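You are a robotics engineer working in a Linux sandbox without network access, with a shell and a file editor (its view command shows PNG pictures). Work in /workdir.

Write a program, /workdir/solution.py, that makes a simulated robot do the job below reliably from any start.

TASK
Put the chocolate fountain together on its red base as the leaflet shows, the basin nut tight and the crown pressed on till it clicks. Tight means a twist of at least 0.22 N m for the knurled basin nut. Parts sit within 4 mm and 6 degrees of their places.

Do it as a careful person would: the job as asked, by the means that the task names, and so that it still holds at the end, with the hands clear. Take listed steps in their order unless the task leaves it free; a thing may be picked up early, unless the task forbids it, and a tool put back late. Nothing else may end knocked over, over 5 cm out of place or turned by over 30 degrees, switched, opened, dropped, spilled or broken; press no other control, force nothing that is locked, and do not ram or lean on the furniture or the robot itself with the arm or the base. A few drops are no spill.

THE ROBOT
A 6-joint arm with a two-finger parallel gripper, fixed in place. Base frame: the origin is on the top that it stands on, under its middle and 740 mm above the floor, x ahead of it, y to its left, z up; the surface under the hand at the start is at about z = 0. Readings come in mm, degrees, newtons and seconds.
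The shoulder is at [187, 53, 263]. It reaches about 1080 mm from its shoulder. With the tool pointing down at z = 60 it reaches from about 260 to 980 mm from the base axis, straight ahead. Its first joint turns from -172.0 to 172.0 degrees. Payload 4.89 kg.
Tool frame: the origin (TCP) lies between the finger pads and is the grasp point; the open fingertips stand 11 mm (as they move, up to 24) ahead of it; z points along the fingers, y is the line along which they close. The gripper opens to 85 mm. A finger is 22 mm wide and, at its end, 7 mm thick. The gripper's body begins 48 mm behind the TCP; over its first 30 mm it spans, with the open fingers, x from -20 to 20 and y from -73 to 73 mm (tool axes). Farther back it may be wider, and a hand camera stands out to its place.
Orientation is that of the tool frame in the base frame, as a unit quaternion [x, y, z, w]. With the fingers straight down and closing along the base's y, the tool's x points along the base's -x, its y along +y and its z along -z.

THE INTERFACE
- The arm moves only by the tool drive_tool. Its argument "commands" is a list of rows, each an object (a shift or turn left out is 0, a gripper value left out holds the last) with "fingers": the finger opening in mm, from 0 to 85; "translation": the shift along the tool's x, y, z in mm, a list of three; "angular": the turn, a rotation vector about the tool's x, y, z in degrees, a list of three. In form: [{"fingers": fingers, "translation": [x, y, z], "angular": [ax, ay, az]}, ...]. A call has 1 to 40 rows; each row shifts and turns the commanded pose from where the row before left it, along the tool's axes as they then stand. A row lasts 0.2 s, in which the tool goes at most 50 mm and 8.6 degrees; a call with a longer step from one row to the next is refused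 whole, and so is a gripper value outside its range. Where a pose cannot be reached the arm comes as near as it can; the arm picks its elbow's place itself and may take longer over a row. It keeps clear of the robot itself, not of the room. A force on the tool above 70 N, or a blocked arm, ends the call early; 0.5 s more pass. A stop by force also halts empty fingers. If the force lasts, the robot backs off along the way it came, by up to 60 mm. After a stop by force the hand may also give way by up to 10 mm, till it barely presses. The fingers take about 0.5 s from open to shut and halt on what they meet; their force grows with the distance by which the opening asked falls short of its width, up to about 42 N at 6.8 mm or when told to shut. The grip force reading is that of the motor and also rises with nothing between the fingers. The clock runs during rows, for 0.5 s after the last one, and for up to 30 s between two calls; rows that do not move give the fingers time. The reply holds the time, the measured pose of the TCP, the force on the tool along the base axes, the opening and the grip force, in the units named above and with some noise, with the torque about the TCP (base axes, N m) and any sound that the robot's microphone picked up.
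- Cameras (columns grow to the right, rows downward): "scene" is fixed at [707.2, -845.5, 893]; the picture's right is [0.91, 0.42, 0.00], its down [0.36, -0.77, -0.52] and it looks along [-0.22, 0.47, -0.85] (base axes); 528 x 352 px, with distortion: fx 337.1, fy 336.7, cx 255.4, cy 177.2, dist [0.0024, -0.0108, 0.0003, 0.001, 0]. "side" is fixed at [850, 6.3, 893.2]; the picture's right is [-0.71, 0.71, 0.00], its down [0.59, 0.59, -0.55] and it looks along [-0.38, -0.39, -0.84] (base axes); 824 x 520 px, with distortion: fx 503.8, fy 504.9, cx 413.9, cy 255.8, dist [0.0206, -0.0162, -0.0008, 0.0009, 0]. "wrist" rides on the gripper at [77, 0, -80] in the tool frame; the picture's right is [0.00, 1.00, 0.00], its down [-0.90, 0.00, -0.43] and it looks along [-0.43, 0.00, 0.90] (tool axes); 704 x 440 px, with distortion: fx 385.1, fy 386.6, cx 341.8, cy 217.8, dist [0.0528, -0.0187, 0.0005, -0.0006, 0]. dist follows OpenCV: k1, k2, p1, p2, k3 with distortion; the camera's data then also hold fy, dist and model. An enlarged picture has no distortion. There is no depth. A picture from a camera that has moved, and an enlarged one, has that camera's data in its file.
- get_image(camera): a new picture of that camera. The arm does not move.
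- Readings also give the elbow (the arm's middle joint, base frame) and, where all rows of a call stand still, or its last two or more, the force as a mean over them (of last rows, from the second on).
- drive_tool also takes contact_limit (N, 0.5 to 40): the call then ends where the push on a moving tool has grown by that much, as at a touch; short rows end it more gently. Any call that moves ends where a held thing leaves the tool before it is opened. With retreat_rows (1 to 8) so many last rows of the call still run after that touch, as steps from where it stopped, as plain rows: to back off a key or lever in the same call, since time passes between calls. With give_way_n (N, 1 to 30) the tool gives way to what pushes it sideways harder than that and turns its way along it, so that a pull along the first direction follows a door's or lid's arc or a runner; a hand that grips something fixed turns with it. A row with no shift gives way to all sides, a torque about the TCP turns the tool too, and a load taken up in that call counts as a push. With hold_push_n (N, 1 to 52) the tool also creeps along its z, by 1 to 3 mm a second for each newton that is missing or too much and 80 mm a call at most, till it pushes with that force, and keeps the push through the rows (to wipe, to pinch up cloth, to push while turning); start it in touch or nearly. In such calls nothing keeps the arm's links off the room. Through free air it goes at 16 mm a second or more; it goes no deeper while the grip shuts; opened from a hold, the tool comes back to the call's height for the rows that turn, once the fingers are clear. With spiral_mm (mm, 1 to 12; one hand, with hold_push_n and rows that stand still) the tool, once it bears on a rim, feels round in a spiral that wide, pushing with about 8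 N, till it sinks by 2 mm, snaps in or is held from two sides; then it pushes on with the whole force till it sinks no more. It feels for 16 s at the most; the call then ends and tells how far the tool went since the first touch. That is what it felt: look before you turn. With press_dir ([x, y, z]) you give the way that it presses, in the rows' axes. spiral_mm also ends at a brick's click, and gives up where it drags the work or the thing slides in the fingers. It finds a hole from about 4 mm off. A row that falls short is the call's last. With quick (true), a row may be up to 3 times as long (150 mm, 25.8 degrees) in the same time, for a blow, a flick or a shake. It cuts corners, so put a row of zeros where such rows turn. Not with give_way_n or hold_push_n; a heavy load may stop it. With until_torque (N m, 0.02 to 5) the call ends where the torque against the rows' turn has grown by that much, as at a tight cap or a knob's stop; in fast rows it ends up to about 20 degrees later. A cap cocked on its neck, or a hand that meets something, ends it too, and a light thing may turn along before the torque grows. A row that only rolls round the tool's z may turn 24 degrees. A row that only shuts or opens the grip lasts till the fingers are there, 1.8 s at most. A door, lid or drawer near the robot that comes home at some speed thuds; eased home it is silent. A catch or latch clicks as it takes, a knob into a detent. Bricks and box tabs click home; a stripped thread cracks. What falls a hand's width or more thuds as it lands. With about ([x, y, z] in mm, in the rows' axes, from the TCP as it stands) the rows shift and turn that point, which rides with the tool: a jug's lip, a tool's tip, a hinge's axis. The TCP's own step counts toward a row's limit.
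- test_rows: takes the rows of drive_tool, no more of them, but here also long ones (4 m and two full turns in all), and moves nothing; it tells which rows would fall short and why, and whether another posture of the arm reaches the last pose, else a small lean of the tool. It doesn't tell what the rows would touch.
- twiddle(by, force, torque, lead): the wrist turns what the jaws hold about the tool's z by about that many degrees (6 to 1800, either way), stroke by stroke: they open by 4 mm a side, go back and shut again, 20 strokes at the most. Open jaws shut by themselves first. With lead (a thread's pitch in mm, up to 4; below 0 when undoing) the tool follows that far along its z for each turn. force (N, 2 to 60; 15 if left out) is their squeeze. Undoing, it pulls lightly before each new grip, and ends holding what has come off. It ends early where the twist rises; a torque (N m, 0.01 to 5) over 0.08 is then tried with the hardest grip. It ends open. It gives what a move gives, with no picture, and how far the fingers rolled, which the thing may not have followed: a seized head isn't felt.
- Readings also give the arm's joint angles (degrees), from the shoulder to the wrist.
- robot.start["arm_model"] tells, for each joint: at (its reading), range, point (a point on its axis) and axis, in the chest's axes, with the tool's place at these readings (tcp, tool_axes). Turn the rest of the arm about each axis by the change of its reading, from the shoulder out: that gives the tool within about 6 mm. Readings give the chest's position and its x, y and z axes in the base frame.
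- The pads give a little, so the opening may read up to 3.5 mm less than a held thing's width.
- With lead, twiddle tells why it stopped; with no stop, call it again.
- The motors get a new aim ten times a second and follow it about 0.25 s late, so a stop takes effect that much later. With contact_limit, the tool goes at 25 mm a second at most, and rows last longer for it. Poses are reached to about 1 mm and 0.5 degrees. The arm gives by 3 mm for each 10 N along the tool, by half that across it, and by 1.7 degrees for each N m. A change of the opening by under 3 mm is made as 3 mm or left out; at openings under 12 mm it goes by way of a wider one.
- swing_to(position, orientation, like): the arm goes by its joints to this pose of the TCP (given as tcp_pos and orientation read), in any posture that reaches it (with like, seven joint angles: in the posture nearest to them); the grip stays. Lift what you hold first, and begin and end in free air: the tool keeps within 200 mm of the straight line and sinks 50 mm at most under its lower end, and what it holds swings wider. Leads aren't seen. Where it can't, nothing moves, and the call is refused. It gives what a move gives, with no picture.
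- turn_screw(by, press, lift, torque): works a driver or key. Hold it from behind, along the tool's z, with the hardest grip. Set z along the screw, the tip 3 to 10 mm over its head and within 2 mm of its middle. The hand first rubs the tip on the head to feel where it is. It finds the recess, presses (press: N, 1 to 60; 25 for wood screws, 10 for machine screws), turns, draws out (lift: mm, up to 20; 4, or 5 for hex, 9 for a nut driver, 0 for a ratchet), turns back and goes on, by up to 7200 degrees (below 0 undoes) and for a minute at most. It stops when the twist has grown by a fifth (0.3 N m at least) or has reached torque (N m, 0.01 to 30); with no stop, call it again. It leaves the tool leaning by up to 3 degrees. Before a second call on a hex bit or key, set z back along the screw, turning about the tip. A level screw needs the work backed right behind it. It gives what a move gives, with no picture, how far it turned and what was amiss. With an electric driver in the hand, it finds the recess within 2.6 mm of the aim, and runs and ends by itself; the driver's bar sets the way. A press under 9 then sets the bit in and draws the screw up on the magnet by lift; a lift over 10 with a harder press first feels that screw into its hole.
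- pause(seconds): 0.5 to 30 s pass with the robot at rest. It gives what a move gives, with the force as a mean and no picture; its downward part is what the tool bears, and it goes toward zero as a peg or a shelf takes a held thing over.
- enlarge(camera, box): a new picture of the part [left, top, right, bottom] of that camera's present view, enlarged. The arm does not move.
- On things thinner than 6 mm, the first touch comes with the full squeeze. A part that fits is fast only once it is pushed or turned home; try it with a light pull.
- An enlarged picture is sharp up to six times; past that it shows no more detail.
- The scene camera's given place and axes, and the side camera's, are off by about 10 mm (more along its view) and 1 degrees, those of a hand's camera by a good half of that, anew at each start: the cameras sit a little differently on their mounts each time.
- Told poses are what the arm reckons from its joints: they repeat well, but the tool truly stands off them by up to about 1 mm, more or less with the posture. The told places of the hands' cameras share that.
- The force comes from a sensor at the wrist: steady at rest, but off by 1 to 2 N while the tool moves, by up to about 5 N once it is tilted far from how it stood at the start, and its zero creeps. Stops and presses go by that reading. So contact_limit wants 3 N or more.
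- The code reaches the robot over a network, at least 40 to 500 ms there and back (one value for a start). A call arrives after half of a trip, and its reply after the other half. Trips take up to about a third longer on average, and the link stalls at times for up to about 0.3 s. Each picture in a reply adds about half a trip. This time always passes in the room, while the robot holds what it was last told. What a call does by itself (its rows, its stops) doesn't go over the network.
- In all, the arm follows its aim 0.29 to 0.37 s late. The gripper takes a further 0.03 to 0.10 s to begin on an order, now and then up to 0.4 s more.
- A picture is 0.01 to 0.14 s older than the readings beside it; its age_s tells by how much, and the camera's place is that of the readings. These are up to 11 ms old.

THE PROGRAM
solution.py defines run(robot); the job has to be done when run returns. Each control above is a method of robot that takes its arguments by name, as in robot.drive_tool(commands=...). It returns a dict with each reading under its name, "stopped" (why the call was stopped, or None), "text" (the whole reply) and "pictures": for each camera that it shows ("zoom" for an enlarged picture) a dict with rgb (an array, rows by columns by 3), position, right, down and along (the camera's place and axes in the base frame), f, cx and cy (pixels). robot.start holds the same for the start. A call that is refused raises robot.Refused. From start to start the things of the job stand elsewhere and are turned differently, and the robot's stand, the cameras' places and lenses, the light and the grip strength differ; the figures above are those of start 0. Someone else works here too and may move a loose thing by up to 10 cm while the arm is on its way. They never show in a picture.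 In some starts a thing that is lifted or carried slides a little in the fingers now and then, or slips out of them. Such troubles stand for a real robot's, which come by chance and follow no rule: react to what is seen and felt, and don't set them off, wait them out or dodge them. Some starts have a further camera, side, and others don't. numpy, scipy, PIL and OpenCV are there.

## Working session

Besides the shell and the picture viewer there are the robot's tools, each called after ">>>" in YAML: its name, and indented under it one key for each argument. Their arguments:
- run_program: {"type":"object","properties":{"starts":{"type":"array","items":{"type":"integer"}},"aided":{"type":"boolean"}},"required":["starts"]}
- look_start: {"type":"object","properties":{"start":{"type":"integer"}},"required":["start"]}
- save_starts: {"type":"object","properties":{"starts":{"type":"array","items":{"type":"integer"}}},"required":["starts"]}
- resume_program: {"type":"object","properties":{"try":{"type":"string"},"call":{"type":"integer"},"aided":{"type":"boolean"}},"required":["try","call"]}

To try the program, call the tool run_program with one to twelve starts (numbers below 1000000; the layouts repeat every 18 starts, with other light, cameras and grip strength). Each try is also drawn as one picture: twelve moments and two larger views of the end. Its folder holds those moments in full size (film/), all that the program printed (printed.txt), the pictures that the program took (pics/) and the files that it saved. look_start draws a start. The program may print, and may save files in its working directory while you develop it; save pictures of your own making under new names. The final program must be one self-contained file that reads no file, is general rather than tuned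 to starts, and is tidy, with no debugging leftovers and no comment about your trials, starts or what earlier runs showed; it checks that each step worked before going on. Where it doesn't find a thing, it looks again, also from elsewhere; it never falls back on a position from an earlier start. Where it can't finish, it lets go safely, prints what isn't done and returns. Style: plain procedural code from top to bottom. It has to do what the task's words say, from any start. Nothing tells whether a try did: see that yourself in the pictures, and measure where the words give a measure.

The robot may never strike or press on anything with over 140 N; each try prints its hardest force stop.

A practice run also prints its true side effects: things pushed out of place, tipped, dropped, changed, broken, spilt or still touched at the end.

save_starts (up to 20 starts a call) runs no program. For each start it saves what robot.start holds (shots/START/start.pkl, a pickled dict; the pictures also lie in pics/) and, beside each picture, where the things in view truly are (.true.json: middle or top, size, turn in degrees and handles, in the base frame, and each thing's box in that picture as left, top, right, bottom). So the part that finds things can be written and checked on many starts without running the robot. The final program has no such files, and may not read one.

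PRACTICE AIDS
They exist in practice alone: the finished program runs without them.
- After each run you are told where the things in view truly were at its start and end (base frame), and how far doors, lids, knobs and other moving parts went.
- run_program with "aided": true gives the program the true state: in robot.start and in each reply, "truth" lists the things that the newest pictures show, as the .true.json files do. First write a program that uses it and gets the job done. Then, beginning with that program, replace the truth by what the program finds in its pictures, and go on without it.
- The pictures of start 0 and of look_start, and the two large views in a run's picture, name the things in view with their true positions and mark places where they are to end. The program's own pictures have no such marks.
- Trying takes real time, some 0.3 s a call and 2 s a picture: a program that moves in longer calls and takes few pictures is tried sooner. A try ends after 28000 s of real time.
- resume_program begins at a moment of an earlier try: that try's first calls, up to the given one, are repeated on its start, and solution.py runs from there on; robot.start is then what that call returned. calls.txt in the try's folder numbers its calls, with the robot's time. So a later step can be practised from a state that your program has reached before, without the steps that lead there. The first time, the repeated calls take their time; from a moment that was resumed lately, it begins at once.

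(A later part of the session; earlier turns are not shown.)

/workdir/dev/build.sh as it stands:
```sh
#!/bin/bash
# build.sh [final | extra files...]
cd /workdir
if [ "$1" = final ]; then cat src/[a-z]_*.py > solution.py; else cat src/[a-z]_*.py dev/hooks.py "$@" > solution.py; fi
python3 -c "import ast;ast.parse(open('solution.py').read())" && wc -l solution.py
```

```bash
cd /workdir; python3 dev/summ.py 23 | grep -v 'find_fa v' | cut -c1-150 | head -120
```

```text
===== 023_start23 ['Not done: tower, large tier, medium tier, small tier, crown']
line_up 122.3 SABOTAGE drop nut [ 360.5 -577.3 180.3]
search 129.7 MOVED nut 59
line_up 424.4 SABOTAGE drop tower [ 324. -797.6 360.9]
search 431.4 = find_fallen False
search 447.7 = find_fallen False
search 465.4 = find_fallen False
search 480.8 = find_fallen False
search 496.1 = find_fallen False
search 508.6 = find_fallen False
search 520.6 = find_fallen False
search 532.5 = find_fallen False
search 544.5 = find_fallen False
search 556.2 = find_fallen False
search 567.4 = find_fallen False
search 580.1 = find_fallen False
- 580.1 = search False
- 580.1 = fit_part False
   minq {'basin': 0.77, 'base': 0.89, 'nut': 0.76, 'auger': 0.79, 'tower': 0.92}
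===== 023_start24 ['The fountain is assembled.']
line_up 122.0 SABOTAGE drop nut [ 387.4 -566.7 180.6]
search 129.3 MOVED nut 58
line_up 417.7 SABOTAGE drop tower [ 434.4 -628.9 344.1]
search 424.2 MOVED tower 69
line_up 446.1 v72 tower q 0.97 [ 489.8 -419.6 210. ] ax [0. 0.4] yaw -13 d [-0.8 -0.5 -6.3] | true [490.0, -420.0] z [210.0, 345.0] tilt 0 yaw 92.0
line_up 502.8 SABOTAGE drop large tier [ 464.3 -379.9 300.7]
- 526.3 = find_on_fountain False
find_fa 529.5 v93 large tier q 0.87 [ 460.2 -537.1 66.1] ax [-7.1 52.5] yaw 53 d [-2.7 2.1 3.2] | true [445.0, -259.0] z [-22.0, 72.0] tilt 153 yaw -7
find_fa 529.5 v94 large tier q 0.76 [ 389.4 -400.2 170.6] ax [44.5 3. ] yaw 4 d [-0.6 -1.8 0.6] | true [445.0, -259.0] z [-22.0, 72.0] tilt 153 yaw -7
find_fa 529.5 v95 large tier q 0.79 [ 491.3 -535.2 60.5] ax [-7.2 52.5] yaw 61 d [-0.1 -0.6 -1. ] | true [445.0, -259.0] z [-22.0, 72.0] tilt 153 yaw 
find_fa 529.5 v96 large tier q 0.74 [ 408.9 -385.5 195.8] ax [44.5 3. ] yaw 0 d [ 2.8 -4. 2.3] | true [445.0, -259.0] z [-22.0, 72.0] tilt 153 yaw -73
find_fa 543.8 v98 large tier q 0.71 [ 457. -543. 63.9] ax [-7.4 54.1] yaw 46 d [-3.2 -5.9 -2.2] | true [445.0, -259.0] z [-22.0, 72.0] tilt 153 yaw -7
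search 543.8 = find_fallen True
take 550.4 travel True [ 387. -539. 134.] room 11 j [-75. 28. 109. 146. 80. 66.] gap 19.9
take 550.4 v99 large tier q 0.58 [ 451.5 -540. 61.1] ax [-6.7 52.7] yaw 52 d [-5.5 3. -2.8] | true [445.0, -259.0] z [-22.0, 72.0] tilt 153 yaw -73.0
- 552.7 = take False
find_fa 555.0 v103 large tier q 0.72 [ 283.6 -338.2 48.7] ax [46.1 3.1] yaw -28 d [ 1.6 1. -1.8] | true [445.0, -259.0] z [-22.0, 72.0] tilt 153 yaw -
find_fa 555.0 v104 large tier q 0.66 [ 620. -605.4 62.1] ax [55.2 -0. ] yaw 127 d [ 1. 0.1 -1.9] | true [445.0, -259.0] z [-22.0, 72.0] tilt 153 yaw -
find_fa 555.0 v105 large tier q 0.68 [ 515.7 -545.7 58.5] ax [-7.6 55.9] yaw 55 d [ 1.8 0.9 -7. ] | true [445.0, -259.0] z [-22.0, 72.0] tilt 153 yaw 
find_fa 555.0 v106 large tier q 0.62 [ 620. -581.4 62.5] ax [55.2 -0.1] yaw 134 d [ 1.2 0.7 -1.7] | true [445.0, -259.0] z [-22.0, 72.0] tilt 153 yaw 
find_fa 573.6 v108 large tier q 0.68 [ 514.1 -546.3 54.4] ax [-7.6 55.9] yaw 56 d [-1.7 -0.6 -4.1] | true [445.0, -259.0] z [-22.0, 72.0] tilt 153 yaw
search 581.2 = find_fallen False
find_fa 585.2 v113 large tier q 0.77 [ 499.2 -1007.7 51.9] ax [ 0. 37.9] yaw 106 d [-4.7 -5.8 3.4] | true [445.0, -259.0] z [-22.0, 72.0] tilt 153 yaw
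find_fa 585.2 v114 large tier q 0.67 [ 633.6 -464.8 50.1] ax [-47.2 -0. ] yaw -150 d [ 3.4 4.5 -2. ] | true [445.0, -259.0] z [-22.0, 72.0] tilt 153 y
search 597.9 = find_fallen False
find_fa 602.4 v125 large tier q 0.63 [ 650.2 -172.1 60.3] ax [-52.3 -1.9] yaw -169 d [-0.3 -0.7 -1.6] | true [445.0, -259.0] z [-22.0, 72.0] tilt 153 
find_fa 602.4 v128 large tier q 0.79 [343.4 148.3 38.8] ax [-0. 41.3] yaw -72 d [-5.8 7.4 -4.4] | true [445.0, -259.0] z [-22.0, 72.0] tilt 153 yaw -7
search 620.1 = find_fallen False
find_fa 623.2 v136 large tier q 0.68 [ 444.5 -265.6 38.8] ax [-1.4 26. ] yaw 104 d [-0.6 1. -1.3] | true [445.0, -259.0] z [-22.0, 72.0] tilt 153 yaw 
find_fa 623.2 v139 large tier q 0.71 [ 643.2 -191.3 79.9] ax [-52.3 -2.8] yaw -160 d [ 0.8 -4.7 6.6] | true [445.0, -259.0] z [-22.0, 72.0] tilt 153 y
find_fa 623.2 v141 large tier q 0.78 [ 370.3 -103.8 58.2] ax [-55.3 -3. ] yaw -56 d [-5.5 -2.6 -1.4] | true [445.0, -259.0] z [-22.0, 72.0] tilt 153 y
find_fa 643.8 v144 large tier q 0.70 [ 444.9 -265.1 38.6] ax [-1.3 26. ] yaw 104 d [ 0.3 0.5 -0.2] | true [445.0, -259.0] z [-22.0, 72.0] tilt 153 yaw
search 643.8 = find_fallen True
take 654.4 travel True [ 459. -181. 90.] room 13 j [-28. 53. 147. 250. 116. 150.] gap 19.9
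set_dow 664.3 set_down
search 688.5 MOVED large tier 22
line_up 763.7 v166 medium tier q 0.98 [ 463.1 -411.6 221.5] ax [1.9 0.1] yaw -43 d [-1.7 0.9 -3.5] | true [464.0, -412.0] z [219.0, 253.0] tilt 2 yaw 
line_up 845.9 SABOTAGE drop crown [ 396.2 -221.6 241.7]
search 852.6 MOVED crown 10
   minq {'basin': 0.88, 'base': 0.84, 'nut': 0.84, 'auger': 0.81, 'tower': 0.8, 'large': 0.58, 'mediu': 0.89, 'small': 0.95, 'crown': 0.96}
===== 023_start25 ['Not done: tower, large tier, medium tier, small tier, crown']
line_up 116.7 SABOTAGE drop nut [ 385.2 -573. 211. ]
search 123.6 MOVED nut 56
screw_n 168.4 v48 nut q 0.88 [ 428.4 -446.9 76.4] ax [ 0.1 -0. ] yaw 15 d [-0.5 0.3 -4. ] | true [428.0, -447.0] z [76.0, 93.0] tilt 0 yaw 111.0
line_up 424.0 SABOTAGE drop tower [ 432. -563.9 363.3]
find_fa 430.6 v72 tower q 0.91 [ 392. -537.1 29. ] ax [-50. 27.5] yaw -157 d [ 0.5 2.1 -8.2] | true [332.0, -505.0] z [-12.0, 58.0] tilt 96 yaw 61.0
find_fa 444.1 v78 tower q 0.79 [ 391.7 -537.7 30. ] ax [-49.9 27.6] yaw -157 d [-0.3 -0.5 0.9] | true [332.0, -505.0] z [-12.0, 58.0] tilt 96 yaw 61.0
search 444.1 = find_fallen True
- 444.1 = take False
search 447.7 = find_fallen False
search 462.5 = find_fallen False
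find_fa 479.3 v97 tower q 0.77 [ 392.9 -537. 29.4] ax [-50. 27.4] yaw -130 d [ 0.2 0.8 -1.2] | true [332.0, -505.0] z [-12.0, 58.0] tilt 96 yaw 61.0
find_fa 491.8 v103 tower q 0.76 [ 391.7 -537.8 30. ] ax [-49.9 27.6] yaw -130 d [-1.2 -0.9 0.6] | true [332.0, -505.0] z [-12.0, 58.0] tilt 96 yaw 61.
search 491.8 = find_fallen True
- 491.8 = take False
search 495.2 = find_fallen False
search 508.7 = find_fallen False
find_fa 524.7 v122 tower q 0.76 [ 393.1 -536.6 29.5] ax [-50. 27.4] yaw -131 d [-0.3 -0.4 -0.1] | true [332.0, -505.0] z [-12.0, 58.0] tilt 96 yaw 61.
find_fa 536.5 v128 tower q 0.76 [ 391.7 -537.9 29.9] ax [-49.9 27.6] yaw -130 d [-1.4 -1.4 0.4] | true [332.0, -505.0] z [-12.0, 58.0] tilt 96 yaw 61.
search 536.5 = find_fallen True
- 536.5 = take False
find_fa 539.9 v133 tower q 0.73 [ 391.6 -537.4 29.9] ax [-49.9 27.6] yaw 93 d [2.1 0.8 5.2] | true [332.0, -505.0] z [-12.0, 58.0] tilt 96 yaw 61.0
find_fa 552.9 v136 tower q 0.75 [ 391.7 -538.3 29.1] ax [-49.9 27.7] yaw 93 d [ 0.1 -0.9 -0.8] | true [332.0, -505.0] z [-12.0, 58.0] tilt 96 yaw 61.0
search 552.9 = find_fallen True
- 552.9 = take False
find_fa 556.7 v139 tower q 0.75 [ 443. -443. 279.3] ax [-4.6 -0.8] yaw 90 d [-1. -0.1 -3.1] | true [332.0, -505.0] z [-12.0, 58.0] tilt 96 yaw 61.0
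search 569.2 = find_fallen False
search 573.8 = find_fallen False
search 589.1 = find_fallen False
search 601.6 = find_fallen False
search 614.0 = find_fallen False
search 627.2 = find_fallen False
find_fa 638.1 v193 tower q 0.77 [ 390.2 -538.4 30.7] ax [-49.9 27.5] yaw 84 d [ 1.8 -1.6 0.2] | true [332.0, -505.0] z [-12.0, 58.0] tilt 96 yaw 61.0
find_fa 648.9 v199 tower q 0.74 [ 391.8 -538. 29.9] ax [-49.9 27.6] yaw 83 d [ 1.6 0.4 -0.7] | true [332.0, -505.0] z [-12.0, 58.0] tilt 96 yaw 61.0
search 648.9 = find_fallen True
- 648.9 = take False
find_fa 652.2 v201 tower q 0.74 [ 407.1 -431.4 278.8] ax [11.1 -7.9] yaw 89 d [-0.2 0. -3.3] | true [332.0, -505.0] z [-12.0, 58.0] tilt 96 yaw 61.0
find_fa 652.2 v204 tower q 0.76 [ 391.5 -537.8 29.2] ax [-49.9 27.7] yaw 80 d [-2.3 -4.5 -5.6] | true [332.0, -505.0] z [-12.0, 58.0] tilt 96 yaw 61.0
find_fa 663.8 v207 tower q 0.79 [ 391.5 -538.5 28.7] ax [-49.9 27.6] yaw 81 d [-0.1 -0.7 -0.5] | true [332.0, -505.0] z [-12.0, 58.0] tilt 96 yaw 61.0
search 663.8 = find_fallen True
- 663.8 = take False
search 679.8 = find_fallen False
search 684.6 = find_fallen False
search 699.7 = find_fallen False
search 711.9 = find_fallen False
search 723.3 = find_fallen False
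search 735.9 = find_fallen False
find_fa 747.7 v265 tower q 0.76 [ 390.3 -538.4 30.3] ax [-49.9 27.6] yaw 89 d [-0.1 0.1 -0.2] | true [332.0, -505.0] z [-12.0, 58.0] tilt 96 yaw 61.0
find_fa 758.0 v271 tower q 0.73 [ 392. -537.7 30.4] ax [-49.9 27.6] yaw 89 d [1.7 0.7 0.1] | true [332.0, -505.0] z [-12.0, 58.0] tilt 96 yaw 61.0
search 758.0 = find_fallen True
take 765.4 travel True [ 332. -550. 84.] room 14 j [-79. 49. 73. 86. 82. -61.] gap 61.4
- 772.7 = take False
find_fa 776.0 v275 tower q 0.84 [ 391.9 -537.7 28.9] ax [-50. 27.5] yaw -149 d [-0.5 0.4 -1.4] | true [332.0, -505.0] z [-12.0, 58.0] tilt 96 yaw 61.0
find_fa 787.3 v281 tower q 0.75 [ 391.9 -537.8 29.6] ax [-49.9 27.6] yaw -151 d [ 0. -0.1 0.7] | true [332.0, -505.0] z [-12.0, 58.0] tilt 96 yaw 61.0
search 787.3 = find_fallen True
- 787.3 = take False
search 790.7 = find_fallen False
search 803.4 = find_fallen False
find_fa 818.3 v301 tower q 0.77 [ 393.2 -536.7 29.4] ax [-50. 27.3] yaw -131 d [-0.1 0.7 -1.6] | true [332.0, -505.0] z [-12.0, 58.0] tilt 96 yaw 61.0
find_fa 829.5 v307 tower q 0.77 [ 391.5 -538. 30. ] ax [-49.9 27.7] yaw -130 d [-1.7 -1.2 0.6] | true [332.0, -505.0] z [-12.0, 58.0] tilt 96 yaw 61.0
```

View /workdir/runs/023_start25/film.png

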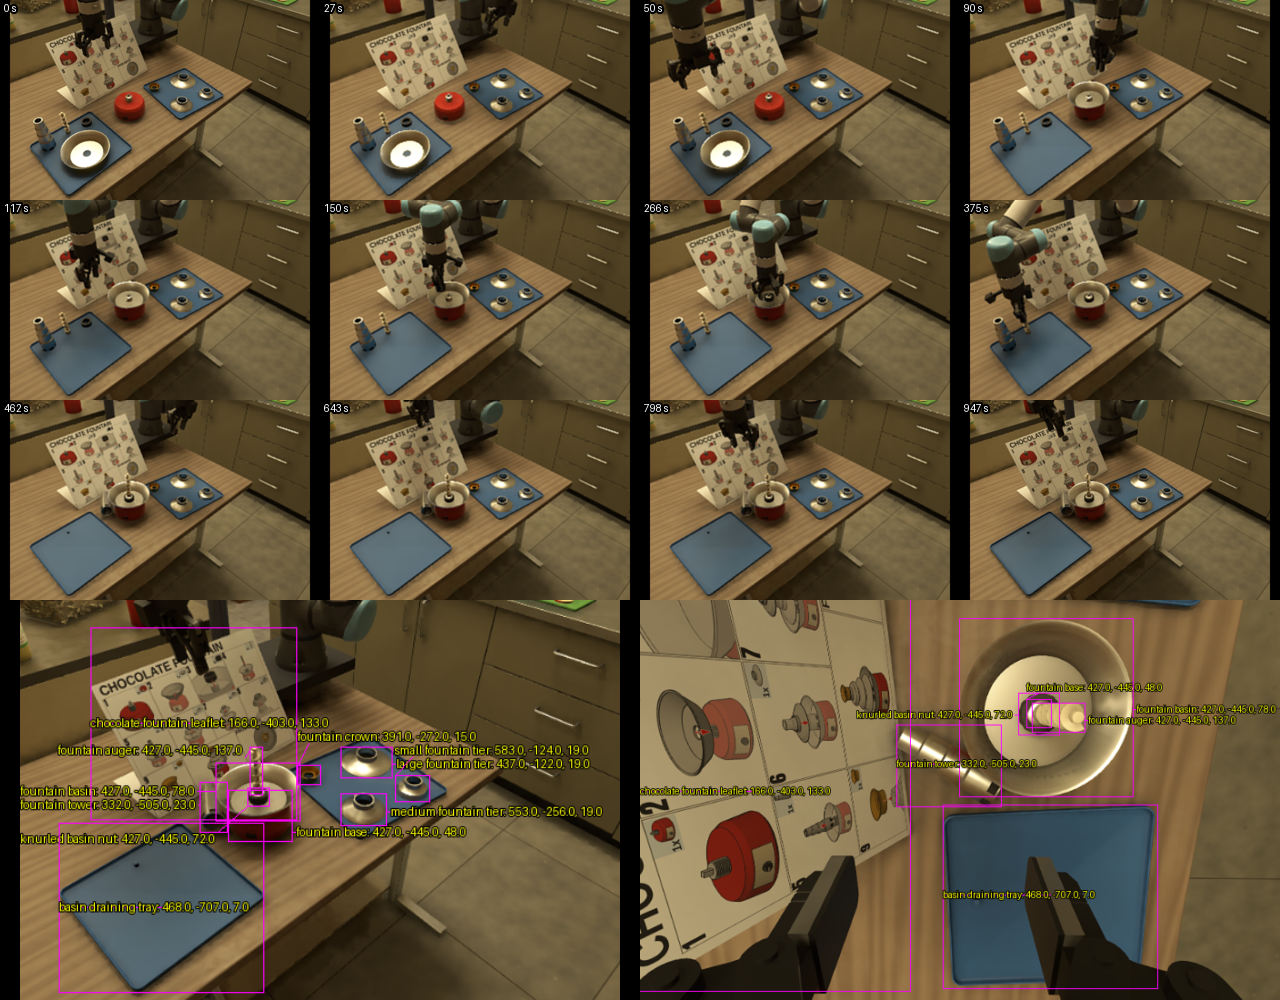

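```bash
cd /workdir; grep -n -A14 '^ 758.0.*= find_fallen True' runs/023_start25/log.txt | cut -c1-220; cat dev/lib.py
```

```text
467: 758.0   = find_fallen True
468- 758.0  = search True
469- 758.0  take tower
470- 765.4   travel True [ 332. -550.   84.] room 14 j [-79.  49.  73.  86.  82. -61.] gap 61.4
471- 765.4   v272 tower q 0.84 [ 391.9 -537.8   30.2] ax [-50.1  27.3] yaw 90 d [-0.1 -0.1 -0.2] | true [332.0, -505.0] z [-12.0, 58.0] tilt 96 yaw 61.0
472- 770.4   >> stopped in row 12: the force on the tool changed by as much as was asked; the commanded pose now lies on the r {} [333.2, -521.4, 44.4] F [-2.8, -1.0, 1.9] gap 61.4
473- 770.4   v273 tower q 0.87 [ 391.9 -537.7   30.2] ax [-50.   27.4] yaw 90 d [0.  0.1 0. ] | true [332.0, -505.0] z [-12.0, 58.0] tilt 96 yaw 61.0
474- 772.7  = take False
475- 772.7  search ['tower']
476- 776.0   travel True [ 342. -538.  312.] room 133 j [-71.  19.  87. 103.  99. -72.] gap 61.4
477- 776.0   UNSEEN tower 0
478- 776.0   find_fallen tower
479- 776.0    v275 tower q 0.84 [ 391.9 -537.7   28.9] ax [-50.   27.5] yaw -149 d [-0.5  0.4 -1.4] | true [332.0, -505.0] z [-12.0, 58.0] tilt 96 yaw 61.0
480- 776.0    v276 tower q 0.45 [ 415.  -555.3   43.9] ax [-50.4  27.3] yaw -124 d [-1.4 -1.1 -0.9] | true [332.0, -505.0] z [-12.0, 58.0] tilt 96 yaw 61.0
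481- 776.0    v277 tower q 0.26 [ 394.7 -283.3   18.7] ax [-15.2 -26.5] yaw -91 d [ 1.9 -4.9  5. ] | true [332.0, -505.0] z [-12.0, 58.0] tilt 96 yaw 61.0
import pickle,glob,time,sys,os
exec(''.join(open(f).read() for f in sorted(glob.glob('/workdir/src/[a-z]_*.py'))))
np.set_printoptions(suppress=True,precision=2,linewidth=200)
def rundir(r):
    a,*b=str(r).split('.'); return glob.glob(f'/workdir/runs/{int(a):03d}_start'+(b[0] if b else '*'))[0]
def show(T): return f'{np.round(T[:3,3],1)} ax {np.round(np.degrees(T[:2,2]),1)} yaw {bearing(T[:3,0]):.0f}'
def load(r,n):
    d=pickle.load(open(f'{rundir(r)}/v{n:03d}.pkl','rb')); rgb=cv2.imdecode(d['jpg'],1)[:,:,::-1].copy()
    state.update(gap=d['gap'],mount=d['mount'],correction=d['correction'],held=d['held'],grip=d['grip']); where.clear(); where.update(d['where']); fitted[:]=d.get('fitted',['base'])
    T=d['told']; v=view_of(dict(rgb=rgb,position=T[:3,3],right=T[:3,0],down=T[:3,1],along=T[:3,2],f=d['f'],cx=d['centre'][0],cy=d['centre'][1]),True)
    state['tool']=T@inv(d['mount']); f=f'{rundir(r)}/m{n:03d}.pkl'
    return v,(pickle.load(open(f,'rb')) if os.path.exists(f) else None)
def draw(v,name=None,T=None,others=(),label='',gamma=1.0):
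    im=(255*(v['rgb'][:,:,::-1]/255.)**gamma).astype(np.uint8)
    if name:
        p,t=edges_of(name); m=in_sight(v,name,T,p,others)
        for u in project(v,apply(T,p[m])): cv2.circle(im,(int(u[0]*16),int(u[1]*16)),20,(0,255,0),-1,cv2.LINE_AA,4)
    cv2.putText(im,label,(4,18),0,.6,(0,0,0),3); cv2.putText(im,label,(4,18),0,.6,(0,255,255),1); return im
def sheet(ims,cols,w,out='/tmp/m.png'):
    ims=[cv2.resize(i,(w,int(w*440/704)),interpolation=cv2.INTER_AREA) for i in ims]
    while len(ims)%cols: ims.append(ims[0]*0)
    cv2.imwrite(out,np.vstack([np.hstack(ims[i:i+cols]) for i in range(0,len(ims),cols)]))
```

```bash
cd /workdir; dev/build.sh
```

```text
1373 solution.py
```

>>> run_program:
  starts: [37,38,39,40,41,42,43,44,45,46,47,48]
  aided: true

```text
start 37: the program ran to its end; ended at 604 s after 309 calls; force stops 0; side effects: none; picture: runs/024_start37/film.png
truly, at the start (base frame, mm): fountain base middle [495.0, -376.0, 48.0], turned 18.0 degrees; fountain basin middle [540.0, -662.0, 22.0], turned 92.0 degrees; fountain auger middle [402.0, -661.0, 59.0], turned 92.0 degrees; fountain tower middle [411.0, -745.0, 72.0], turned 92.0 degrees; large fountain tier middle [400.0, -19.0, 19.0], turned 161.0 degrees; medium fountain tier middle [537.0, -130.0, 19.0], turned 87.0 degrees; small fountain tier middle [559.0, 4.0, 19.0], turned 87.0 degrees; knurled basin nut middle [408.0, -580.0, 13.0], turned 92.0 degrees; fountain crown middle [414.0, -164.0, 15.0], turned 177.0 degrees; chocolate fountain leaflet middle [175.0, -379.0, 133.0], turned 83.0 degrees; basin draining tray middle [500.0, -663.0, 7.0], turned 92.0 degrees
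truly, at the end (base frame, mm): fountain base middle [494.0, -373.0, 48.0], turned 18.0 degrees; fountain basin middle [494.0, -373.0, 78.0], turned 93.0 degrees; fountain auger middle [494.0, -373.0, 137.0], turned 106.0 degrees; fountain tower middle [494.0, -373.0, 132.0], turned 77.0 degrees; large fountain tier middle [494.0, -373.0, 110.0], turned 149.0 degrees; medium fountain tier middle [494.0, -373.0, 142.0], turned 77.0 degrees; small fountain tier middle [494.0, -373.0, 172.0], turned 60.0 degrees; knurled basin nut middle [494.0, -373.0, 72.0], turned 115.0 degrees; fountain crown middle [494.0, -373.0, 202.0], turned -150.0 degrees; chocolate fountain leaflet middle [175.0, -379.0, 133.0], turned 83.0 degrees; basin draining tray middle [500.0, -663.0, 7.0], turned 92.0 degrees
The fountain is assembled.

start 38: the program ran to its end; ended at 678 s after 313 calls; force stops 0; side effects: none; picture: runs/024_start38/film.png
truly, at the start (base frame, mm): fountain base middle [468.0, -451.0, 48.0], turned -14.0 degrees; fountain basin middle [525.0, -697.0, 22.0], turned 99.0 degrees; fountain auger middle [388.0, -715.0, 59.0], turned 99.0 degrees; fountain tower middle [408.0, -798.0, 72.0], turned 99.0 degrees; large fountain tier middle [445.0, -105.0, 19.0], turned 89.0 degrees; medium fountain tier middle [573.0, -227.0, 19.0], turned 89.0 degrees; small fountain tier middle [590.0, -92.0, 19.0], turned 89.0 degrees; knurled basin nut middle [383.0, -634.0, 13.0], turned 99.0 degrees; fountain crown middle [405.0, -247.0, 15.0], turned -168.0 degrees; chocolate fountain leaflet middle [179.0, -414.0, 133.0], turned 99.0 degrees
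truly, at the end (base frame, mm): fountain base middle [463.0, -380.0, 48.0], turned -13.0 degrees; fountain basin middle [462.0, -380.0, 78.0], turned 81.0 degrees; fountain auger middle [463.0, -380.0, 137.0], turned 76.0 degrees; fountain tower middle [463.0, -380.0, 132.0], turned 72.0 degrees; large fountain tier middle [463.0, -380.0, 109.0], turned 76.0 degrees; medium fountain tier middle [463.0, -380.0, 142.0], turned 76.0 degrees; small fountain tier middle [463.0, -380.0, 172.0], turned 76.0 degrees; knurled basin nut middle [463.0, -380.0, 72.0], turned 90.0 degrees; fountain crown middle [463.0, -380.0, 202.0], turned -150.0 degrees; chocolate fountain leaflet middle [179.0, -414.0, 133.0], turned 99.0 degrees; tier draining tray middle [504.0, -161.0, 6.0], turned 89.0 degrees
The fountain is assembled.

start 39: the program ran to its end; ended at 614 s after 278 calls; force stops 0; side effects: none; picture: runs/024_start39/film.png
truly, at the start (base frame, mm): fountain base middle [395.0, -401.0, 48.0], turned 86.0 degrees; fountain basin middle [467.0, -696.0, 22.0], turned 94.0 degrees; fountain auger middle [329.0, -701.0, 59.0], turned 94.0 degrees; fountain tower middle [341.0, -785.0, 72.0], turned 94.0 degrees; large fountain tier middle [353.0, -50.0, 19.0], turned 97.0 degrees; medium fountain tier middle [497.0, -153.0, 19.0], turned 97.0 degrees; small fountain tier middle [475.0, -44.0, 19.0], turned 107.0 degrees; knurled basin nut middle [331.0, -621.0, 13.0], turned 94.0 degrees; fountain crown middle [403.0, -205.0, 15.0], turned 133.0 degrees; tier draining tray middle [420.0, -97.0, 6.0], turned 97.0 degrees; chocolate fountain leaflet middle [114.0, -448.0, 133.0], turned 98.0 degrees
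truly, at the end (base frame, mm): fountain base middle [394.0, -399.0, 48.0], turned 86.0 degrees; fountain basin middle [394.0, -400.0, 78.0], turned 80.0 degrees; fountain auger middle [394.0, -399.0, 137.0], turned 85.0 degrees; fountain tower middle [395.0, -400.0, 132.0], turned 74.0 degrees; large fountain tier middle [395.0, -399.0, 110.0], turned 79.0 degrees; medium fountain tier middle [395.0, -400.0, 142.0], turned 78.0 degrees; small fountain tier middle [395.0, -400.0, 172.0], turned 74.0 degrees; knurled basin nut middle [394.0, -399.0, 72.0], turned 115.0 degrees; fountain crown middle [395.0, -400.0, 202.0], turned 144.0 degrees; chocolate fountain leaflet middle [114.0, -448.0, 133.0], turned 98.0 degrees
The fountain is assembled.

start 40: the program ran to its end; ended at 691 s after 314 calls; force stops 0; side effects: none; picture: runs/024_start40/film.png
truly, at the start (base frame, mm): fountain base middle [496.0, -412.0, 48.0], turned 124.0 degrees; fountain basin middle [515.0, -717.0, 22.0], turned 90.0 degrees; fountain auger middle [377.0, -712.0, 59.0], turned 90.0 degrees; fountain tower middle [383.0, -797.0, 72.0], turned 90.0 degrees; large fountain tier middle [402.0, -79.0, 19.0], turned 90.0 degrees; medium fountain tier middle [531.0, -200.0, 19.0], turned 90.0 degrees; small fountain tier middle [547.0, -65.0, 19.0], turned 90.0 degrees; knurled basin nut middle [384.0, -632.0, 13.0], turned 90.0 degrees; fountain crown middle [348.0, -209.0, 15.0], turned -155.0 degrees; tier draining tray middle [462.0, -135.0, 6.0], turned 90.0 degrees
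truly, at the end (base frame, mm): fountain base middle [495.0, -410.0, 48.0], turned 124.0 degrees; fountain basin middle [495.0, -410.0, 78.0], turned 74.0 degrees; fountain auger middle [495.0, -409.0, 137.0], turned 123.0 degrees; fountain tower middle [494.0, -409.0, 132.0], turned 79.0 degrees; large fountain tier middle [495.0, -409.0, 109.0], turned 76.0 degrees; medium fountain tier middle [494.0, -409.0, 142.0], turned 80.0 degrees; small fountain tier middle [494.0, -409.0, 172.0], turned 75.0 degrees; knurled basin nut middle [495.0, -410.0, 72.0], turned 107.0 degrees; fountain crown middle [494.0, -409.0, 202.0], turned -105.0 degrees; chocolate fountain leaflet middle [169.0, -473.0, 133.0], turned 89.0 degrees; basin draining tray middle [475.0, -717.0, 7.0], turned 90.0 degrees
The fountain is assembled.

start 41: the program ran to its end; ended at 700 s after 287 calls; force stops 0; side effects: none; picture: runs/024_start41/film.png
truly, at the start (base frame, mm): fountain base middle [395.0, -439.0, 48.0], turned 160.0 degrees; fountain basin middle [467.0, -743.0, 22.0], turned 80.0 degrees; fountain auger middle [332.0, -713.0, 59.0], turned 80.0 degrees; fountain tower middle [323.0, -798.0, 72.0], turned 80.0 degrees; large fountain tier middle [360.0, -94.0, 19.0], turned 85.0 degrees; medium fountain tier middle [480.0, -224.0, 19.0], turned 85.0 degrees; small fountain tier middle [506.0, -91.0, 19.0], turned 85.0 degrees; knurled basin nut middle [354.0, -636.0, 13.0], turned 80.0 degrees; fountain crown middle [353.0, -202.0, 15.0], turned -100.0 degrees; tier draining tray middle [415.0, -154.0, 6.0], turned 85.0 degrees
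truly, at the end (base frame, mm): fountain base middle [395.0, -437.0, 48.0], turned 160.0 degrees; fountain basin middle [395.0, -437.0, 78.0], turned 64.0 degrees; fountain auger middle [395.0, -437.0, 137.0], turned 68.0 degrees; fountain tower middle [396.0, -438.0, 132.0], turned 59.0 degrees; large fountain tier middle [395.0, -438.0, 110.0], turned 83.0 degrees; medium fountain tier middle [395.0, -438.0, 142.0], turned 84.0 degrees; small fountain tier middle [396.0, -438.0, 172.0], turned 64.0 degrees; knurled basin nut middle [395.0, -437.0, 72.0], turned 102.0 degrees; fountain crown middle [396.0, -438.0, 202.0], turned -76.0 degrees; chocolate fountain leaflet middle [110.0, -508.0, 133.0], turned 92.0 degrees
The fountain is assembled.

start 42: the program ran to its end; ended at 605 s after 282 calls; force stops 0; side effects: none; picture: runs/024_start42/film.png
truly, at the start (base frame, mm): fountain base middle [463.0, -416.0, 48.0], turned 80.0 degrees; fountain basin middle [511.0, -689.0, 22.0], turned 98.0 degrees; fountain auger middle [374.0, -702.0, 59.0], turned 98.0 degrees; fountain tower middle [391.0, -786.0, 72.0], turned 98.0 degrees; large fountain tier middle [434.0, -62.0, 19.0], turned 93.0 degrees; medium fountain tier middle [570.0, -174.0, 19.0], turned 93.0 degrees; small fountain tier middle [578.0, -39.0, 19.0], turned 93.0 degrees; knurled basin nut middle [371.0, -622.0, 13.0], turned 98.0 degrees; fountain crown middle [398.0, -223.0, 15.0], turned 146.0 degrees; chocolate fountain leaflet middle [157.0, -376.0, 133.0], turned 94.0 degrees; basin draining tray middle [471.0, -694.0, 7.0], turned 98.0 degrees
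truly, at the end (base frame, mm): fountain base middle [462.0, -413.0, 48.0], turned 80.0 degrees; fountain basin middle [462.0, -414.0, 78.0], turned 95.0 degrees; fountain auger middle [462.0, -414.0, 137.0], turned 80.0 degrees; fountain tower middle [462.0, -413.0, 132.0], turned 86.0 degrees; large fountain tier middle [462.0, -413.0, 110.0], turned 82.0 degrees; medium fountain tier middle [462.0, -413.0, 142.0], turned 82.0 degrees; small fountain tier middle [462.0, -413.0, 172.0], turned 67.0 degrees; knurled basin nut middle [462.0, -413.0, 72.0], turned 88.0 degrees; fountain crown middle [462.0, -413.0, 202.0], turned -180.0 degrees; chocolate fountain leaflet middle [157.0, -376.0, 133.0], turned 94.0 degrees; basin draining tray middle [471.0, -694.0, 7.0], turned 98.0 degrees
The fountain is assembled.

start 43: the program ran to its end; ended at 664 s after 280 calls; force stops 0; side effects: none; picture: runs/024_start43/film.png
truly, at the start (base frame, mm): fountain base middle [428.0, -447.0, 48.0], turned -143.0 degrees; fountain basin middle [508.0, -705.0, 22.0], turned 93.0 degrees; fountain auger middle [370.0, -706.0, 59.0], turned 93.0 degrees; fountain tower middle [380.0, -791.0, 72.0], turned 93.0 degrees; large fountain tier middle [437.0, -122.0, 19.0], turned 84.0 degrees; medium fountain tier middle [553.0, -256.0, 19.0], turned 84.0 degrees; small fountain tier middle [583.0, -124.0, 19.0], turned 84.0 degrees; knurled basin nut middle [374.0, -626.0, 13.0], turned 93.0 degrees; fountain crown middle [391.0, -272.0, 15.0], turned 94.0 degrees; chocolate fountain leaflet middle [166.0, -403.0, 133.0], turned 94.0 degrees
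truly, at the end (base frame, mm): fountain base middle [427.0, -444.0, 48.0], turned -143.0 degrees; fountain basin middle [426.0, -444.0, 78.0], turned 78.0 degrees; fountain auger middle [427.0, -444.0, 137.0], turned 128.0 degrees; fountain tower middle [427.0, -443.0, 132.0], turned 71.0 degrees; large fountain tier middle [427.0, -443.0, 110.0], turned 62.0 degrees; medium fountain tier middle [428.0, -443.0, 142.0], turned 77.0 degrees; small fountain tier middle [427.0, -443.0, 172.0], turned 62.0 degrees; knurled basin nut middle [427.0, -444.0, 72.0], turned 98.0 degrees; fountain crown middle [427.0, -443.0, 202.0], turned 117.0 degrees; chocolate fountain leaflet middle [166.0, -403.0, 133.0], turned 94.0 degrees
The fountain is assembled.

start 44: the program ran to its end; ended at 629 s after 318 calls; force stops 0; side effects: none; picture: runs/024_start44/film.png
truly, at the start (base frame, mm): fountain base middle [497.0, -409.0, 48.0], turned -68.0 degrees; fountain basin middle [518.0, -697.0, 22.0], turned 79.0 degrees; fountain auger middle [383.0, -666.0, 59.0], turned 79.0 degrees; fountain tower middle [373.0, -751.0, 72.0], turned 79.0 degrees; large fountain tier middle [405.0, -102.0, 19.0], turned 86.0 degrees; medium fountain tier middle [526.0, -231.0, 19.0], turned 86.0 degrees; small fountain tier middle [563.0, -111.0, 19.0], turned 51.0 degrees; knurled basin nut middle [406.0, -589.0, 13.0], turned 79.0 degrees; fountain crown middle [417.0, -230.0, 15.0], turned 114.0 degrees; tier draining tray middle [461.0, -161.0, 6.0], turned 86.0 degrees
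truly, at the end (base frame, mm): fountain base middle [495.0, -407.0, 48.0], turned -68.0 degrees; fountain basin middle [495.0, -407.0, 78.0], turned 78.0 degrees; fountain auger middle [495.0, -407.0, 137.0], turned 112.0 degrees; fountain tower middle [496.0, -408.0, 132.0], turned 73.0 degrees; large fountain tier middle [496.0, -408.0, 109.0], turned 77.0 degrees; medium fountain tier middle [496.0, -407.0, 142.0], turned 75.0 degrees; small fountain tier middle [496.0, -408.0, 172.0], turned 43.0 degrees; knurled basin nut middle [495.0, -407.0, 72.0], turned 84.0 degrees; fountain crown middle [496.0, -408.0, 202.0], turned 147.0 degrees; chocolate fountain leaflet middle [152.0, -385.0, 133.0], turned 79.0 degrees; tier draining tray middle [461.0, -161.0, 6.0], turned 86.0 degrees
The fountain is assembled.

start 45: the program ran to its end; ended at 650 s after 284 calls; force stops 0; side effects: none; picture: runs/024_start45/film.png
truly, at the start (base frame, mm): fountain base middle [431.0, -417.0, 48.0], turned 164.0 degrees; fountain basin middle [501.0, -692.0, 22.0], turned 93.0 degrees; fountain auger middle [363.0, -694.0, 59.0], turned 93.0 degrees; fountain tower middle [373.0, -779.0, 72.0], turned 93.0 degrees; large fountain tier middle [441.0, -196.0, 19.0], turned -86.0 degrees; medium fountain tier middle [589.0, -197.0, 19.0], turned 23.0 degrees; small fountain tier middle [591.0, -80.0, 19.0], turned 89.0 degrees; knurled basin nut middle [367.0, -614.0, 13.0], turned 93.0 degrees; fountain crown middle [531.0, 13.0, 11.0], turned -179.0 degrees; chocolate fountain leaflet middle [183.0, -463.0, 133.0], turned 91.0 degrees; tier draining tray middle [505.0, -149.0, 6.0], turned 89.0 degrees
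truly, at the end (base frame, mm): fountain base middle [430.0, -414.0, 48.0], turned 164.0 degrees; fountain basin middle [430.0, -414.0, 78.0], turned 79.0 degrees; fountain auger middle [430.0, -414.0, 137.0], turned 74.0 degrees; fountain tower middle [430.0, -414.0, 132.0], turned 75.0 degrees; large fountain tier middle [430.0, -414.0, 110.0], turned -90.0 degrees; medium fountain tier middle [430.0, -414.0, 142.0], turned 7.0 degrees; small fountain tier middle [430.0, -414.0, 172.0], turned 58.0 degrees; knurled basin nut middle [430.0, -414.0, 72.0], turned 113.0 degrees; fountain crown middle [430.0, -414.0, 202.0], turned 121.0 degrees; chocolate fountain leaflet middle [183.0, -463.0, 133.0], turned 91.0 degrees; basin draining tray middle [461.0, -694.0, 7.0], turned 93.0 degrees
The fountain is assembled.

start 46: the program ran to its end; ended at 623 s after 290 calls; force stops 0; side effects: none; picture: runs/024_start46/film.png
truly, at the start (base frame, mm): fountain base middle [412.0, -463.0, 48.0], turned -8.0 degrees; fountain basin middle [457.0, -738.0, 22.0], turned 95.0 degrees; fountain auger middle [319.0, -746.0, 59.0], turned 95.0 degrees; fountain tower middle [333.0, -830.0, 72.0], turned 95.0 degrees; large fountain tier middle [394.0, -148.0, 19.0], turned 86.0 degrees; medium fountain tier middle [515.0, -276.0, 19.0], turned 86.0 degrees; small fountain tier middle [539.0, -142.0, 19.0], turned 86.0 degrees; knurled basin nut middle [320.0, -665.0, 13.0], turned 95.0 degrees; fountain crown middle [419.0, -284.0, 15.0], turned 15.0 degrees; tier draining tray middle [450.0, -206.0, 6.0], turned 86.0 degrees
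truly, at the end (base frame, mm): fountain base middle [412.0, -461.0, 48.0], turned -9.0 degrees; fountain basin middle [411.0, -461.0, 78.0], turned 81.0 degrees; fountain auger middle [412.0, -461.0, 137.0], turned 81.0 degrees; fountain tower middle [411.0, -461.0, 132.0], turned 67.0 degrees; large fountain tier middle [411.0, -461.0, 110.0], turned 78.0 degrees; medium fountain tier middle [411.0, -461.0, 142.0], turned 78.0 degrees; small fountain tier middle [411.0, -461.0, 172.0], turned 61.0 degrees; knurled basin nut middle [412.0, -461.0, 72.0], turned 111.0 degrees; fountain crown middle [411.0, -461.0, 202.0], turned 36.0 degrees; chocolate fountain leaflet middle [138.0, -443.0, 133.0], turned 86.0 degrees; tier draining tray middle [450.0, -206.0, 6.0], turned 86.0 degrees
The fountain is assembled.

start 47: the program ran to its end; ended at 690 s after 311 calls; force stops 0; side effects: none; picture: runs/024_start47/film.png
truly, at the start (base frame, mm): fountain base middle [457.0, -412.0, 48.0], turned -145.0 degrees; fountain basin middle [519.0, -678.0, 22.0], turned 84.0 degrees; fountain auger middle [382.0, -660.0, 59.0], turned 84.0 degrees; fountain tower middle [379.0, -745.0, 72.0], turned 84.0 degrees; large fountain tier middle [430.0, -54.0, 19.0], turned 87.0 degrees; medium fountain tier middle [561.0, -192.0, 19.0], turned -96.0 degrees; small fountain tier middle [562.0, -63.0, 19.0], turned 158.0 degrees; knurled basin nut middle [398.0, -581.0, 13.0], turned 84.0 degrees; fountain crown middle [414.0, -203.0, 15.0], turned -15.0 degrees; tier draining tray middle [487.0, -112.0, 6.0], turned 87.0 degrees
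truly, at the end (base frame, mm): fountain base middle [456.0, -409.0, 48.0], turned -145.0 degrees; fountain basin middle [456.0, -409.0, 78.0], turned 70.0 degrees; fountain auger middle [456.0, -409.0, 137.0], turned 124.0 degrees; fountain tower middle [456.0, -408.0, 132.0], turned 74.0 degrees; large fountain tier middle [456.0, -408.0, 109.0], turned 77.0 degrees; medium fountain tier middle [456.0, -408.0, 142.0], turned -111.0 degrees; small fountain tier middle [456.0, -408.0, 172.0], turned 133.0 degrees; knurled basin nut middle [456.0, -409.0, 72.0], turned 74.0 degrees; fountain crown middle [456.0, -408.0, 202.0], turned 5.0 degrees; chocolate fountain leaflet middle [177.0, -429.0, 133.0], turned 87.0 degrees; basin draining tray middle [479.0, -674.0, 7.0], turned 84.0 degrees
The fountain is assembled.

start 48: the program ran to its end; ended at 584 s after 282 calls; force stops 0; side effects: none; picture: runs/024_start48/film.png
truly, at the start (base frame, mm): fountain base middle [526.0, -378.0, 48.0], turned 171.0 degrees; fountain basin middle [540.0, -691.0, 22.0], turned 90.0 degrees; fountain auger middle [402.0, -685.0, 59.0], turned 90.0 degrees; fountain tower middle [408.0, -770.0, 72.0], turned 90.0 degrees; large fountain tier middle [413.0, -37.0, 19.0], turned 84.0 degrees; medium fountain tier middle [531.0, -169.0, 19.0], turned 84.0 degrees; small fountain tier middle [559.0, -36.0, 19.0], turned 84.0 degrees; knurled basin nut middle [410.0, -605.0, 13.0], turned 90.0 degrees; fountain crown middle [391.0, -188.0, 15.0], turned -103.0 degrees; tier draining tray middle [468.0, -97.0, 6.0], turned 84.0 degrees
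truly, at the end (base frame, mm): fountain base middle [525.0, -375.0, 48.0], turned 171.0 degrees; fountain basin middle [526.0, -375.0, 78.0], turned 91.0 degrees; fountain auger middle [525.0, -376.0, 137.0], turned 80.0 degrees; fountain tower middle [525.0, -376.0, 132.0], turned 80.0 degrees; large fountain tier middle [524.0, -377.0, 110.0], turned 74.0 degrees; medium fountain tier middle [525.0, -377.0, 142.0], turned 74.0 degrees; small fountain tier middle [525.0, -376.0, 172.0], turned 60.0 degrees; knurled basin nut middle [525.0, -375.0, 72.0], turned 109.0 degrees; fountain crown middle [525.0, -376.0, 202.0], turned -143.0 degrees; tier draining tray middle [468.0, -97.0, 6.0], turned 84.0 degrees
The fountain is assembled.
```

```bash
cd /workdir; python3 dev/summ.py 24 | cut -c1-165 | head -150
```

```text
===== 024_start37 ['The fountain is assembled.']
screw_n 140.3 v43 nut q 0.85 [ 495.7 -375.7 76. ] ax [ 0.1 -0.2] yaw 30 d [-0.7 0.4 -4.7] | true [495.0, -376.0] z [76.0, 93.0] tilt 0 yaw 122.0
line_up 394.3 v68 tower q 0.95 [ 523.1 -371.7 213.7] ax [0. 0.2] yaw -13 d [ 0.7 -0.6 -3.3] | true [523.0, -371.0] z [213.0, 348.0] tilt 0 yaw 78.0
   minq {'basin': 0.86, 'base': 0.86, 'nut': 0.77, 'auger': 0.75, 'tower': 0.84, 'large': 0.91, 'mediu': 0.95, 'small': 0.9, 'crown': 0.94}
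===== 024_start38 ['The fountain is assembled.']
search 29.3 v10 crown q 0.67 [ 404.6 -247.3 5.1] ax [-0. -0.] yaw -0 d [ 0.7 -0.5 -2.5] | true [405.0, -247.0] z [4.0, 25.0] tilt 0 yaw -168.0
search 43.5 v20 auger q 0.68 [ 387.6 -715.6 5.1] ax [ 0.1 -0. ] yaw 100 d [ 1.3 -0.8 -10.7] | true [388.0, -715.0] z [4.0, 114.0] tilt 0 yaw 99.0
search 77.1 v31 crown q 0.62 [ 405.3 -247.3 5.3] ax [-0.2 -0.2] yaw -0 d [ 0. 0.1 -1.5] | true [405.0, -247.0] z [4.0, 25.0] tilt 0 yaw -168.0
line_up 144.4 v49 base q 0.14 [ 468.3 -451.3 -0.3] ax [-0. 0.] yaw 0 d [-0.1 -0.2 -0.3] | true [464.0, -383.0] z [0.0, 95.0] tilt 0 yaw -13.0
take 637.4 v125 crown q 0.61 [ 404.2 -247.9 5. ] ax [ 0.4 -0. ] yaw -0 d [-0.1 -0.5 0.7] | true [405.0, -247.0] z [4.0, 25.0] tilt 0 yaw -168.0
   minq {'basin': 0.71, 'base': 0.14, 'nut': 0.71, 'auger': 0.78, 'tower': 0.69, 'large': 0.76, 'mediu': 0.8, 'small': 0.87, 'crown': 0.61}
===== 024_start39 ['The fountain is assembled.']
   minq {'basin': 0.86, 'base': 0.88, 'nut': 0.81, 'auger': 0.81, 'tower': 0.84, 'large': 0.91, 'mediu': 0.89, 'small': 0.94, 'crown': 0.94}
===== 024_start40 ['The fountain is assembled.']
search 41.9 v17 auger q 0.69 [ 376.3 -711.5 4.3] ax [-0. 0.] yaw 90 d [ 0.8 -0. -5.2] | true [377.0, -712.0] z [4.0, 114.0] tilt 0 yaw 90.0
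line_up 143.4 v45 basin q 0.86 [ 478.3 -439. 115.7] ax [-0.3 0.2] yaw -15 d [-3.1 -2.2 -4.6] | true [479.0, -439.0] z [116.0, 151.0] tilt 0 yaw 75.0
take 452.4 >> stopped in row 6: the held thing left the toolne {} [382.3, -796.6, 172.4] F [0.2, -0.3, 0.0] gap 0.0
- 455.3 = take False
   minq {'basin': 0.78, 'base': 0.87, 'nut': 0.78, 'auger': 0.75, 'tower': 0.8, 'large': 0.93, 'mediu': 0.91, 'small': 0.93, 'crown': 0.79}
===== 024_start41 ['The fountain is assembled.']
line_up 95.2 v24 basin q 0.88 [ 376. -467.7 115. ] ax [-0.1 -0.4] yaw -15 d [-4.4 -2.8 -6.3] | true [377.0, -468.0] z [114.0, 151.0] tilt 0 yaw 64.0
find_on 359.7 v43 nut q 0.73 [ 393.8 -437.1 63.5] ax [-0.1 -0.1] yaw 30 d [-0.1 0.1 -0.8] | true [395.0, -437.0] z [64.0, 81.0] tilt 0 yaw 102.0
search 540.6 v80 crown q 0.64 [ 352. -201.2 6.1] ax [ 0.3 -0.3] yaw 0 d [-0.3 1.1 -3.4] | true [353.0, -202.0] z [4.0, 25.0] tilt 0 yaw -100.0
line_up 569.2 v85 medium tier q 0.90 [ 395.2 -436.7 219.6] ax [-1.1 -0.1] yaw -6 d [ 0.5 0.6 -5.4] | true [396.0, -437.0] z [217.0, 250.0] tilt 1 yaw 84.0
snap_cr 694.4 >> stopped in row 3: the held thing left the toolne {} [394.7, -438.3, 255.0] F [0.1, 0.5, -0.8] gap 43.2
   minq {'basin': 0.87, 'base': 0.89, 'nut': 0.78, 'auger': 0.79, 'tower': 0.84, 'large': 0.9, 'mediu': 0.89, 'small': 0.93, 'crown': 0.83}
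===== 024_start42 ['The fountain is assembled.']
take 76.1 v26 basin q 0.92 [ 508.4 -685.8 37.1] ax [-0.6 -0.1] yaw 0 d [-2.1 3.3 -1.7] | true [508.0, -685.0] z [36.0, 73.0] tilt 1 yaw 95.0
screw_n 142.7 v41 nut q 0.85 [ 463. -416.2 76.3] ax [ 0.2 -0.1] yaw 0 d [-0.2 0.5 -3.9] | true [463.0, -416.0] z [76.0, 93.0] tilt 0 yaw 100.0
   minq {'basin': 0.89, 'base': 0.8, 'nut': 0.82, 'auger': 0.81, 'tower': 0.87, 'large': 0.92, 'mediu': 0.91, 'small': 0.95, 'crown': 0.94}
===== 024_start43 ['The fountain is assembled.']
   minq {'basin': 0.87, 'base': 0.87, 'nut': 0.88, 'auger': 0.82, 'tower': 0.85, 'large': 0.89, 'mediu': 0.85, 'small': 0.93, 'crown': 0.91}
===== 024_start44 ['The fountain is assembled.']
take 60.5 v24 basin q 0.16 [ 515.1 -699.4 -1.3] ax [-1.4 -3. ] yaw -0 d [-3.1 -3.5 -4.8] | true [512.0, -668.0] z [4.0, 39.0] tilt 0 yaw 80.0
- 62.5 = take False
search 65.7 MOVED basin 29
slide_o 434.6 >> {'the tool went since the first touch': [-0.3, 0.0, -1.1]} [497.0, -406.6, 197.4] F [-0.6, -0.9, 2.8] gap 31.5
take 502.7 >> stopped in row 6: the held thing left the toolne {} [531.9, -225.4, 81.6] F [-1.9, -0.1, -0.7] gap 0.0
- 505.3 = take False
   minq {'basin': 0.16, 'base': 0.85, 'nut': 0.85, 'auger': 0.83, 'tower': 0.81, 'large': 0.94, 'mediu': 0.93, 'small': 0.94, 'crown': 0.94}
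===== 024_start45 ['The fountain is assembled.']
   minq {'basin': 0.85, 'base': 0.94, 'nut': 0.88, 'auger': 0.82, 'tower': 0.75, 'large': 0.94, 'mediu': 0.95, 'small': 0.94, 'crown': 0.91}
===== 024_start46 ['The fountain is assembled.']
   minq {'basin': 0.87, 'base': 0.91, 'nut': 0.81, 'auger': 0.79, 'tower': 0.84, 'large': 0.89, 'mediu': 0.85, 'small': 0.93, 'crown': 0.95}
===== 024_start47 ['The fountain is assembled.']
take 124.0 v43 basin q 0.88 [ 519.8 -678.9 35.9] ax [ 0.3 -0.6] yaw 0 d [ 0.5 -0.9 -3.6] | true [519.0, -679.0] z [35.0, 73.0] tilt 1 yaw 85.0
line_up 415.8 v74 auger q 0.67 [ 456.2 -408.9 101.9] ax [ 0.3 -1.4] yaw 128 d [ 1. -1.4 1.5] | true [456.0, -409.0] z [100.0, 211.0] tilt 0 yaw 125.0
line_up 419.6 v75 auger q 0.82 [ 457.5 -408.8 98.7] ax [-0.3 1.4] yaw 122 d [ 1.1 -0.8 -2.9] | true [457.0, -408.0] z [99.0, 210.0] tilt 1 yaw 122.0
   minq {'basin': 0.79, 'base': 0.87, 'nut': 0.8, 'auger': 0.67, 'tower': 0.85, 'large': 0.91, 'mediu': 0.92, 'small': 0.85, 'crown': 0.88}
===== 024_start48 ['The fountain is assembled.']
   minq {'basin': 0.81, 'base': 0.88, 'nut': 0.88, 'auger': 0.81, 'tower': 0.74, 'large': 0.92, 'mediu': 0.92, 'small': 0.96, 'crown': 0.97}
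```

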